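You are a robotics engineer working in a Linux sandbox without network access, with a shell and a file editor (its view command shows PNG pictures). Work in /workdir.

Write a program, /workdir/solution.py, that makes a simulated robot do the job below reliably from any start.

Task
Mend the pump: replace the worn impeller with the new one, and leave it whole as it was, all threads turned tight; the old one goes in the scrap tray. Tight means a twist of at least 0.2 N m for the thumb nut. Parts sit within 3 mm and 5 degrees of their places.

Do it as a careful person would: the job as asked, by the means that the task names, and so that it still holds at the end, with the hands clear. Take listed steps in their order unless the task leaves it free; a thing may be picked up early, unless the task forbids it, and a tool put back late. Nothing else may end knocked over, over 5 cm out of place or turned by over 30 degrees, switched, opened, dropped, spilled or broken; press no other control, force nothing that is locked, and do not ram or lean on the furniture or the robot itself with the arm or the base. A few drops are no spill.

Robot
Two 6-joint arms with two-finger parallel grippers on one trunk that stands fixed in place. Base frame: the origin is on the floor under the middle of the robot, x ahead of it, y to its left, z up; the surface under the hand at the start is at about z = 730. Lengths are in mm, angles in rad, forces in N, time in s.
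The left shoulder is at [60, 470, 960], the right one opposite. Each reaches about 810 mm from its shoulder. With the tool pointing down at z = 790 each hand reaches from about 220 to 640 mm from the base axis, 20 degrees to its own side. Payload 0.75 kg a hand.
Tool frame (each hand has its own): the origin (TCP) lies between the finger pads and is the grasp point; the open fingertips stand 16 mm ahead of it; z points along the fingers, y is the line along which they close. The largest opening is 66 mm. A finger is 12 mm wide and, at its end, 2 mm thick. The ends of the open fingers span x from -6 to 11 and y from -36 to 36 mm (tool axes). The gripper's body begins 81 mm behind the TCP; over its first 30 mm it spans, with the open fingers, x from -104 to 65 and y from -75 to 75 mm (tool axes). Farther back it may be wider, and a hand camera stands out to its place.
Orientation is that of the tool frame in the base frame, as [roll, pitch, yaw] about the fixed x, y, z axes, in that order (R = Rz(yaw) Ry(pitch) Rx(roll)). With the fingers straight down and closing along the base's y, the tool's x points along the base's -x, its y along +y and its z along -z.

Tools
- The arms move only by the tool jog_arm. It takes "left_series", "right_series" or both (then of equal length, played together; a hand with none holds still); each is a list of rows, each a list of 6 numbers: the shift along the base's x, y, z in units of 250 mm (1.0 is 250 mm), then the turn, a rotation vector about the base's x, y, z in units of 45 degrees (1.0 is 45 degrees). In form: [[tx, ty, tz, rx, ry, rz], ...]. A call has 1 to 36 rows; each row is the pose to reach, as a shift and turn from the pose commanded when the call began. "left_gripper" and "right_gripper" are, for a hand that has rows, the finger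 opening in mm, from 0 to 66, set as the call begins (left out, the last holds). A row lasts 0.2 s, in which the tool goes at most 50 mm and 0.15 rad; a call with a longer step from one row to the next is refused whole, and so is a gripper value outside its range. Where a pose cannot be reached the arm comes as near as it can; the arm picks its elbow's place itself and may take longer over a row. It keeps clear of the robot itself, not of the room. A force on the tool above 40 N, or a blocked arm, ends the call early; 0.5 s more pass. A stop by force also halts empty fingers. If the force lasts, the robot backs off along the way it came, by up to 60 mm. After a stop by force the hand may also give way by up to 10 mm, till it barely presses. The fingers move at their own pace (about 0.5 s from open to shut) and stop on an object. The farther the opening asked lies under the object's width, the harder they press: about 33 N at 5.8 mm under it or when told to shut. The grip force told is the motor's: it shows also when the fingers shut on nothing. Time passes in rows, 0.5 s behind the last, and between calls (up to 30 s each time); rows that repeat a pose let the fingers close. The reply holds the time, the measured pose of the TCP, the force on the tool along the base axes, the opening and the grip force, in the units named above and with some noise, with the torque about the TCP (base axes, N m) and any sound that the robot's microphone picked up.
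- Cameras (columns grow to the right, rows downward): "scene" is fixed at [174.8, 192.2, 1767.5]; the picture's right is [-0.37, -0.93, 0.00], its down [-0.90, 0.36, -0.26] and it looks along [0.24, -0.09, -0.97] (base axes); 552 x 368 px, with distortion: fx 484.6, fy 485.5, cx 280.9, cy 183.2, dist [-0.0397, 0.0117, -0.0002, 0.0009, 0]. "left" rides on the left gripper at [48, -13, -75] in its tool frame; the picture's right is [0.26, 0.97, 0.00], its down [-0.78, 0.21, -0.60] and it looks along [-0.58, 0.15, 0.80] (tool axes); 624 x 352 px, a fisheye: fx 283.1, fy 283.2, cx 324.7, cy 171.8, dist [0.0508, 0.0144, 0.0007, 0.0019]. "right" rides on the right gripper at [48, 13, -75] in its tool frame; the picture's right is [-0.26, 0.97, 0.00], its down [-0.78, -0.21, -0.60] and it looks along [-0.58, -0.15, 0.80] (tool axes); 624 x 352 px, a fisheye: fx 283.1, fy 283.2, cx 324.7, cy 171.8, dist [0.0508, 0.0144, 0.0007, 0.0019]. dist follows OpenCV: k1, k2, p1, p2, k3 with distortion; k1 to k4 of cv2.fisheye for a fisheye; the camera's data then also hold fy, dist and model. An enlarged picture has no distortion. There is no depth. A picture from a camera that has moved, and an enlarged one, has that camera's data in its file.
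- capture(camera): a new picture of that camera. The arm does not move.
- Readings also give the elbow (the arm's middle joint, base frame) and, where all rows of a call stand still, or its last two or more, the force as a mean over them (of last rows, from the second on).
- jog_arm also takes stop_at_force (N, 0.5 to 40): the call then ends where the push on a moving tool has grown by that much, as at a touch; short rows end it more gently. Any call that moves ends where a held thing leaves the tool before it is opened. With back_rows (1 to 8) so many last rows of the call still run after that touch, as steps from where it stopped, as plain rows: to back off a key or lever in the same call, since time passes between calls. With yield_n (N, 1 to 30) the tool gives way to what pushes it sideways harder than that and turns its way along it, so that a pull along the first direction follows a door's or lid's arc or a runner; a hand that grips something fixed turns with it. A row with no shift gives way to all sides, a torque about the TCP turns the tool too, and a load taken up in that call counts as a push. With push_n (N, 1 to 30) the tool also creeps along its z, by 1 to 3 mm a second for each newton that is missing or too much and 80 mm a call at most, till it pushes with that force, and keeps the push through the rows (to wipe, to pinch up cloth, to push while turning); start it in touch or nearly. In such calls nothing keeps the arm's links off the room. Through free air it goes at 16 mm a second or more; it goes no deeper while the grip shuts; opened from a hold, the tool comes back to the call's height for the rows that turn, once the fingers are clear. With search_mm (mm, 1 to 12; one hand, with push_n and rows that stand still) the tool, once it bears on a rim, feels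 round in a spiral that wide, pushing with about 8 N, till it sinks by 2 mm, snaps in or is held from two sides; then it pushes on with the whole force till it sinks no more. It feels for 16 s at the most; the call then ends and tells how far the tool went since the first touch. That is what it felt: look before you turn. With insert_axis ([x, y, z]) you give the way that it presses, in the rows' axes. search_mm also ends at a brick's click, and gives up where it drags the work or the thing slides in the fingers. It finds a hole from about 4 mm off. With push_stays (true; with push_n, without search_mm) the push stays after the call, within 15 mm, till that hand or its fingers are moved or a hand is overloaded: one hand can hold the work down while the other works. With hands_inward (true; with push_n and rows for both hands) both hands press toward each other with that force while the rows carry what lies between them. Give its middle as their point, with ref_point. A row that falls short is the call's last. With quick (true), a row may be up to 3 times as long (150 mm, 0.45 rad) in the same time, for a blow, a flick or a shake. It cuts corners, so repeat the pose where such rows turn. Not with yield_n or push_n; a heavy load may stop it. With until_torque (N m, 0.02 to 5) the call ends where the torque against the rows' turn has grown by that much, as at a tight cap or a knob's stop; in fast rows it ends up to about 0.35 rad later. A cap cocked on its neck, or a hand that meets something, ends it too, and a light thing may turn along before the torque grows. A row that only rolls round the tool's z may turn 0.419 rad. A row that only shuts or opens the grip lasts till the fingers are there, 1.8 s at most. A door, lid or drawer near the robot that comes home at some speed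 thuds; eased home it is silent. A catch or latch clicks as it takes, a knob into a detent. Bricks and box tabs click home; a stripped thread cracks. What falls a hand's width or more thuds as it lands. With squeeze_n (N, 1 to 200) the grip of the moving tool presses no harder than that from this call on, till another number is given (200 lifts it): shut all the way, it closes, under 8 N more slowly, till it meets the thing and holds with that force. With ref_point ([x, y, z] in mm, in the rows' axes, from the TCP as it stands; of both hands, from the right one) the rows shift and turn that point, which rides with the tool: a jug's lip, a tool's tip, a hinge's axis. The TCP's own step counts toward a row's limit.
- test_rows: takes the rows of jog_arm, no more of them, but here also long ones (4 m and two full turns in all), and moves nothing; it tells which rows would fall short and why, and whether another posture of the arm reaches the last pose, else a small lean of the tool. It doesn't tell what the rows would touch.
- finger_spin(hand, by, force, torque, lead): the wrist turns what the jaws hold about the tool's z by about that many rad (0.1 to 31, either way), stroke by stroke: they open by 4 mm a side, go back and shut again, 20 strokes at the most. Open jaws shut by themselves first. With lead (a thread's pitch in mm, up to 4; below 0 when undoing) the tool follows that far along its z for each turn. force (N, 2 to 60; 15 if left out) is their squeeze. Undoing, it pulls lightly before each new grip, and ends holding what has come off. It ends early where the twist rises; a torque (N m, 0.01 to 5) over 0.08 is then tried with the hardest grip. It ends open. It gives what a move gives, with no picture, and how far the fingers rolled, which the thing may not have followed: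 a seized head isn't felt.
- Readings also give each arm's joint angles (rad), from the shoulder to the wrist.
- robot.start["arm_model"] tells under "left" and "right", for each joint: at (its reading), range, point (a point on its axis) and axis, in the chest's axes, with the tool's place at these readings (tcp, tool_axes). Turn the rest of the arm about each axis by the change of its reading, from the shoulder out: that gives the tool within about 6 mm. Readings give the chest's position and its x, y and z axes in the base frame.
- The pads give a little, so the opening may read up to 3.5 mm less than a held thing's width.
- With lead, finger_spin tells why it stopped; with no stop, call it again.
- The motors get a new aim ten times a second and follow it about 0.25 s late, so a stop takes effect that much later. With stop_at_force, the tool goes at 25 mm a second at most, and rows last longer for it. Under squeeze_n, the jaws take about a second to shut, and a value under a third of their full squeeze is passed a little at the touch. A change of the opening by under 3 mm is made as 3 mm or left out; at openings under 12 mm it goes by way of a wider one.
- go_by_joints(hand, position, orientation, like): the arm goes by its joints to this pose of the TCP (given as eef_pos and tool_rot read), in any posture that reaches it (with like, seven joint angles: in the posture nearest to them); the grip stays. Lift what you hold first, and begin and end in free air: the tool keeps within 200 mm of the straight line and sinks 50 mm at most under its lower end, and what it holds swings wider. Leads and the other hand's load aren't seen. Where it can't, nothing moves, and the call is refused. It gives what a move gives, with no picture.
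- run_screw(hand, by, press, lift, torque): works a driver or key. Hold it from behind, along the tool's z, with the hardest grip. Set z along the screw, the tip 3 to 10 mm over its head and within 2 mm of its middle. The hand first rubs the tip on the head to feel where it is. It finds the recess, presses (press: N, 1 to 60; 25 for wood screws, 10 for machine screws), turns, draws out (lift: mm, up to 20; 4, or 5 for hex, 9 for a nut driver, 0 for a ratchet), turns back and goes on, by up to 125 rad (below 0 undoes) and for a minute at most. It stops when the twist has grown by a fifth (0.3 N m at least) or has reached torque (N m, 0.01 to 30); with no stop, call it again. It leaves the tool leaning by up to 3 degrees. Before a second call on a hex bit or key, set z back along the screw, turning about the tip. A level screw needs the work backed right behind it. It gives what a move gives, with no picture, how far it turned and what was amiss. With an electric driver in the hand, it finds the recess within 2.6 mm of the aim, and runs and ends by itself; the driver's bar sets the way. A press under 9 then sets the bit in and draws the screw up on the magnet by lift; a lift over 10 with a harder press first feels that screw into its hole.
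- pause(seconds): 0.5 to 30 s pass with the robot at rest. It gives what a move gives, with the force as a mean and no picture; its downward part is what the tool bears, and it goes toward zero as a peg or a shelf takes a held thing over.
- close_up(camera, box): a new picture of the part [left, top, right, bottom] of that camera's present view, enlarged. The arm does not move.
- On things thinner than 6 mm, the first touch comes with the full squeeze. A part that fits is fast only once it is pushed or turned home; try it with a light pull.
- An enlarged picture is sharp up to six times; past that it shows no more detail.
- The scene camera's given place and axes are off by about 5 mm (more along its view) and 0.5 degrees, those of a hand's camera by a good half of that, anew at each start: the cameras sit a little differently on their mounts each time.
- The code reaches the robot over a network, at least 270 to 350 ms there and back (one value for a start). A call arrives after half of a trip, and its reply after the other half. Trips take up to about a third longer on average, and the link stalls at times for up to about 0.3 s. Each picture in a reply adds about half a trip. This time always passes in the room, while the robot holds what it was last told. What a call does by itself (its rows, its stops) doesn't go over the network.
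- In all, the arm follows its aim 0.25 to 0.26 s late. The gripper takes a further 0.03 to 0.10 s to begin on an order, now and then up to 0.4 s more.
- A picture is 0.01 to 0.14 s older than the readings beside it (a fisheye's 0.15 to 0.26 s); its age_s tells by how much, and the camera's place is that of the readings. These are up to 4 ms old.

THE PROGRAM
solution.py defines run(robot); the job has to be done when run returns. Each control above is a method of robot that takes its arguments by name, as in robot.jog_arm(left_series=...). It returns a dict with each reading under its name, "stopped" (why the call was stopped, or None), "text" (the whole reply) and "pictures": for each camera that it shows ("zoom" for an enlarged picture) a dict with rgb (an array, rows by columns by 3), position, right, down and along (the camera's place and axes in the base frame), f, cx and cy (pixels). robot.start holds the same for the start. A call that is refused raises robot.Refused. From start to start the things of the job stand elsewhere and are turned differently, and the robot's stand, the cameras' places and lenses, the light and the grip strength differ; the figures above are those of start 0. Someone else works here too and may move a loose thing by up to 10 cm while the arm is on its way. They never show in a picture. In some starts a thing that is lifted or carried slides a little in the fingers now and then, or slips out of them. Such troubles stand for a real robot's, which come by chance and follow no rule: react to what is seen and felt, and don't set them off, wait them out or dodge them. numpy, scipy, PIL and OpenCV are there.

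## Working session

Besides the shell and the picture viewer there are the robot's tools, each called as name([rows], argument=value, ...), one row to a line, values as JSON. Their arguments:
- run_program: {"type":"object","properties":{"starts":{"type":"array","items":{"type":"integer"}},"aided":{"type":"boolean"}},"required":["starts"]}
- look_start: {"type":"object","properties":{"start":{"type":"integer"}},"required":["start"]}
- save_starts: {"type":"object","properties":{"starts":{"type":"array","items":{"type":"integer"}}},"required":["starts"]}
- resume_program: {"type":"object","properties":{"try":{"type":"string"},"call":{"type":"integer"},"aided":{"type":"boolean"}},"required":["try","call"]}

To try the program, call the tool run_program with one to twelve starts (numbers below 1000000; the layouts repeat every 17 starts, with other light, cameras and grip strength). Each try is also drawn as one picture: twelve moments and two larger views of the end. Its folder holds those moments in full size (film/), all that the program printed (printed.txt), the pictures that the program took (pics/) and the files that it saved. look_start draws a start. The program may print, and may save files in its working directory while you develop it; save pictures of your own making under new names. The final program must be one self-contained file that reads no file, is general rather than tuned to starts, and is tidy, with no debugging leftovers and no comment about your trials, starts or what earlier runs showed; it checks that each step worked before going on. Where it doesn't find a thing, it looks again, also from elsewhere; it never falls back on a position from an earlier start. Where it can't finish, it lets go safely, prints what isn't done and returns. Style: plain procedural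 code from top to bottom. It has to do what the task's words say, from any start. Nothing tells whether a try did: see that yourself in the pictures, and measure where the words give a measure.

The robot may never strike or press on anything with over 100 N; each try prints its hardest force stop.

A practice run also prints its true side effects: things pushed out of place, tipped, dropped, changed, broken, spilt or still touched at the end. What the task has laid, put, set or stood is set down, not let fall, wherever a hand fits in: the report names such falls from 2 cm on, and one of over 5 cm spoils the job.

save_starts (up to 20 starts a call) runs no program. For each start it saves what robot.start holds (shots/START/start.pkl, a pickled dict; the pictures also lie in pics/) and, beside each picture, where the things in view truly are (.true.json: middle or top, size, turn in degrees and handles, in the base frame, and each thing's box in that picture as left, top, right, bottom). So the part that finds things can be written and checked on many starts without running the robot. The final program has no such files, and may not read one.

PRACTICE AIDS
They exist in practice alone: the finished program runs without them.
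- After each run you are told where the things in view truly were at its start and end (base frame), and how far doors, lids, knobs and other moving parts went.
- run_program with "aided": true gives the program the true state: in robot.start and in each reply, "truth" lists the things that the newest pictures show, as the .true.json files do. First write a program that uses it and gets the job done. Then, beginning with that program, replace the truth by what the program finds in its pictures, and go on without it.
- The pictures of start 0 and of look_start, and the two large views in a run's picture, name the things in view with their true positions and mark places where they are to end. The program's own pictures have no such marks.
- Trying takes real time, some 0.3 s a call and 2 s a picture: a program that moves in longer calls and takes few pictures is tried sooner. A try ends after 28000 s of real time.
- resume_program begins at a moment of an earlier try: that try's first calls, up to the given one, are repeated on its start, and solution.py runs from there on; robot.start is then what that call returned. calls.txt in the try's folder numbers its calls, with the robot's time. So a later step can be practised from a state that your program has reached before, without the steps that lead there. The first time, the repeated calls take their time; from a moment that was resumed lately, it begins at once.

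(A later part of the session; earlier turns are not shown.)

```bash
cd /workdir && cmp solution.py final_070.py && echo same && wc -l solution.py && grep -nE "truth|open\(|pickle|json|start0|runs/" solution.py | head; ls -d runs/070_* ; ls runs/070_start3037* runs/070_start3037*/film
```

```text
same
1846 solution.py
runs/070_start3037
runs/070_start3038
runs/070_start3039
runs/070_start3040
runs/070_start3041
runs/070_start3042
runs/070_start3043
runs/070_start3044
runs/070_start3045
runs/070_start3046
runs/070_start3047
runs/070_start3048
runs/070_start3037:
calls.txt
film
film.png
pics
printed.txt
solution.py

runs/070_start3037/film:
00_0s.png
01_25s.png
02_82s.png
03_133s.png
04_191s.png
05_300s.png
06_417s.png
07_647s.png
08_761s.png
09_892s.png
10_1111s.png
11_1290s.png
```

```bash
cd /workdir && python3 -c "
from PIL import Image, ImageDraw
import glob
ims=[]
for d in sorted(glob.glob('runs/070_start*')):
    f=sorted(glob.glob(d+'/film/*.png'))[-1]
    im=Image.open(f).convert('RGB'); print(f,im.size)
    im.thumbnail((560,420))
    ImageDraw.Draw(im).text((5,5),d[-4:],fill=(255,0,0))
    ims.append(im)
w,h=ims[0].size
M=Image.new('RGB',(w*3,h*4))
for i,im in enumerate(ims): M.paste(im,((i%3)*w,(i//3)*h))
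M.save('/tmp/ends070.png')
"; for d in runs/070_start*; do echo == $d; tail -n 3 $d/printed.txt; done
```

```text
runs/070_start3037/film/11_1290s.png (640, 400)
runs/070_start3038/film/11_1261s.png (640, 400)
runs/070_start3039/film/11_1200s.png (640, 400)
runs/070_start3040/film/11_1300s.png (640, 400)
runs/070_start3041/film/11_1263s.png (640, 400)
runs/070_start3042/film/11_1292s.png (640, 400)
runs/070_start3043/film/11_1160s.png (640, 400)
runs/070_start3044/film/11_1295s.png (640, 400)
runs/070_start3045/film/11_1650s.png (640, 400)
runs/070_start3046/film/11_1380s.png (640, 400)
runs/070_start3047/film/11_1276s.png (640, 400)
runs/070_start3048/film/11_1195s.png (640, 400)
== runs/070_start3037
Trouble: the worn impeller slipped out of the fingers.
The pump is mended.
== runs/070_start3038
The pump is mended.
== runs/070_start3039
The pump is mended.
== runs/070_start3040
Trouble: the new impeller slipped out of the fingers.
The pump is mended.
== runs/070_start3041
Trouble: the worn impeller is not where it was.
The pump is mended.
== runs/070_start3042
The pump is mended.
== runs/070_start3043
Trouble: the worn impeller slipped out of the fingers.
The pump is mended.
== runs/070_start3044
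The pump is mended.
== runs/070_start3045
Trouble: the worn impeller slipped out of the fingers.
The pump is mended.
== runs/070_start3046
Trouble: the left thumb nut slipped out of the fingers.
The pump is mended.
== runs/070_start3047
Trouble: the cover did not go on.
The pump is mended.
== runs/070_start3048
The pump is mended.
```

View /tmp/ends070.png

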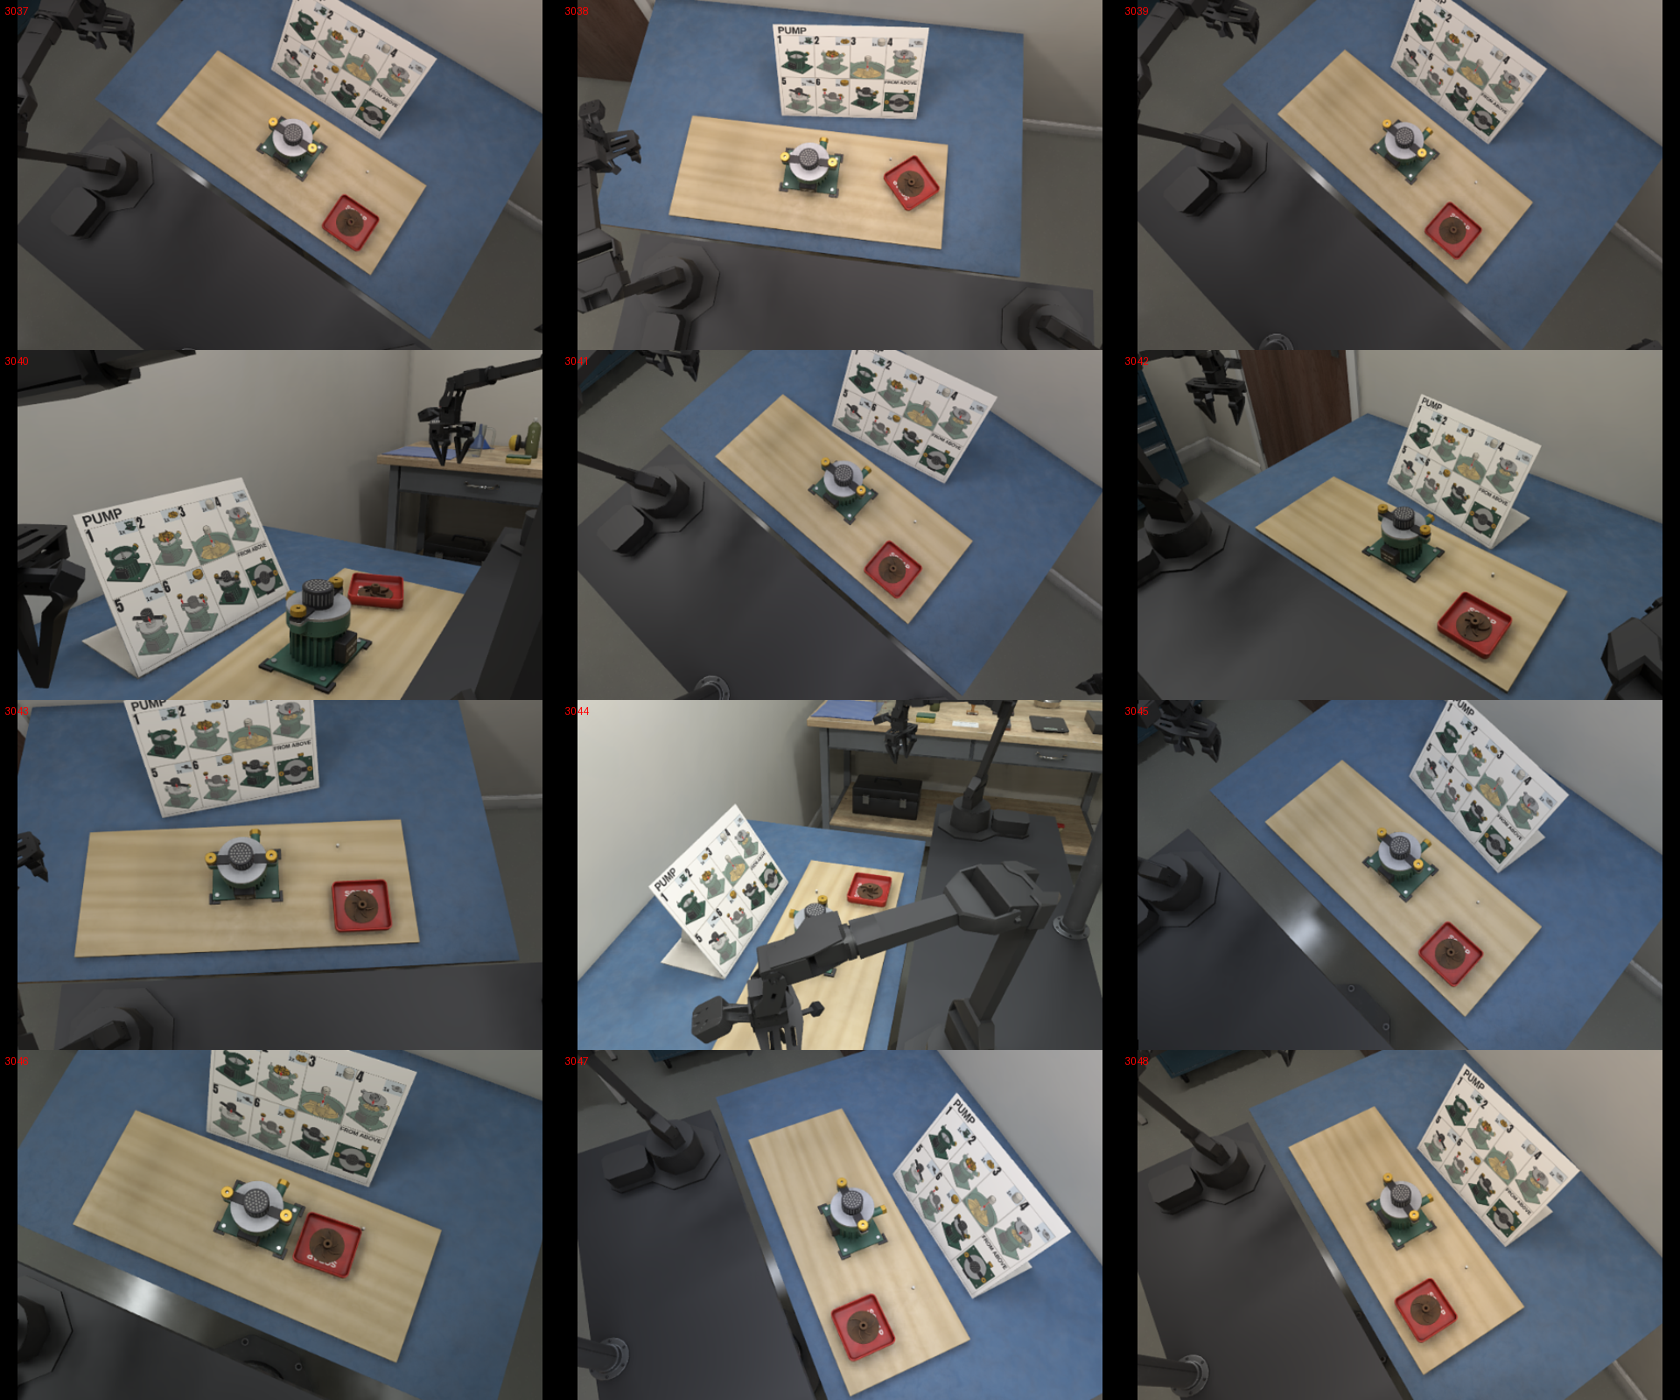

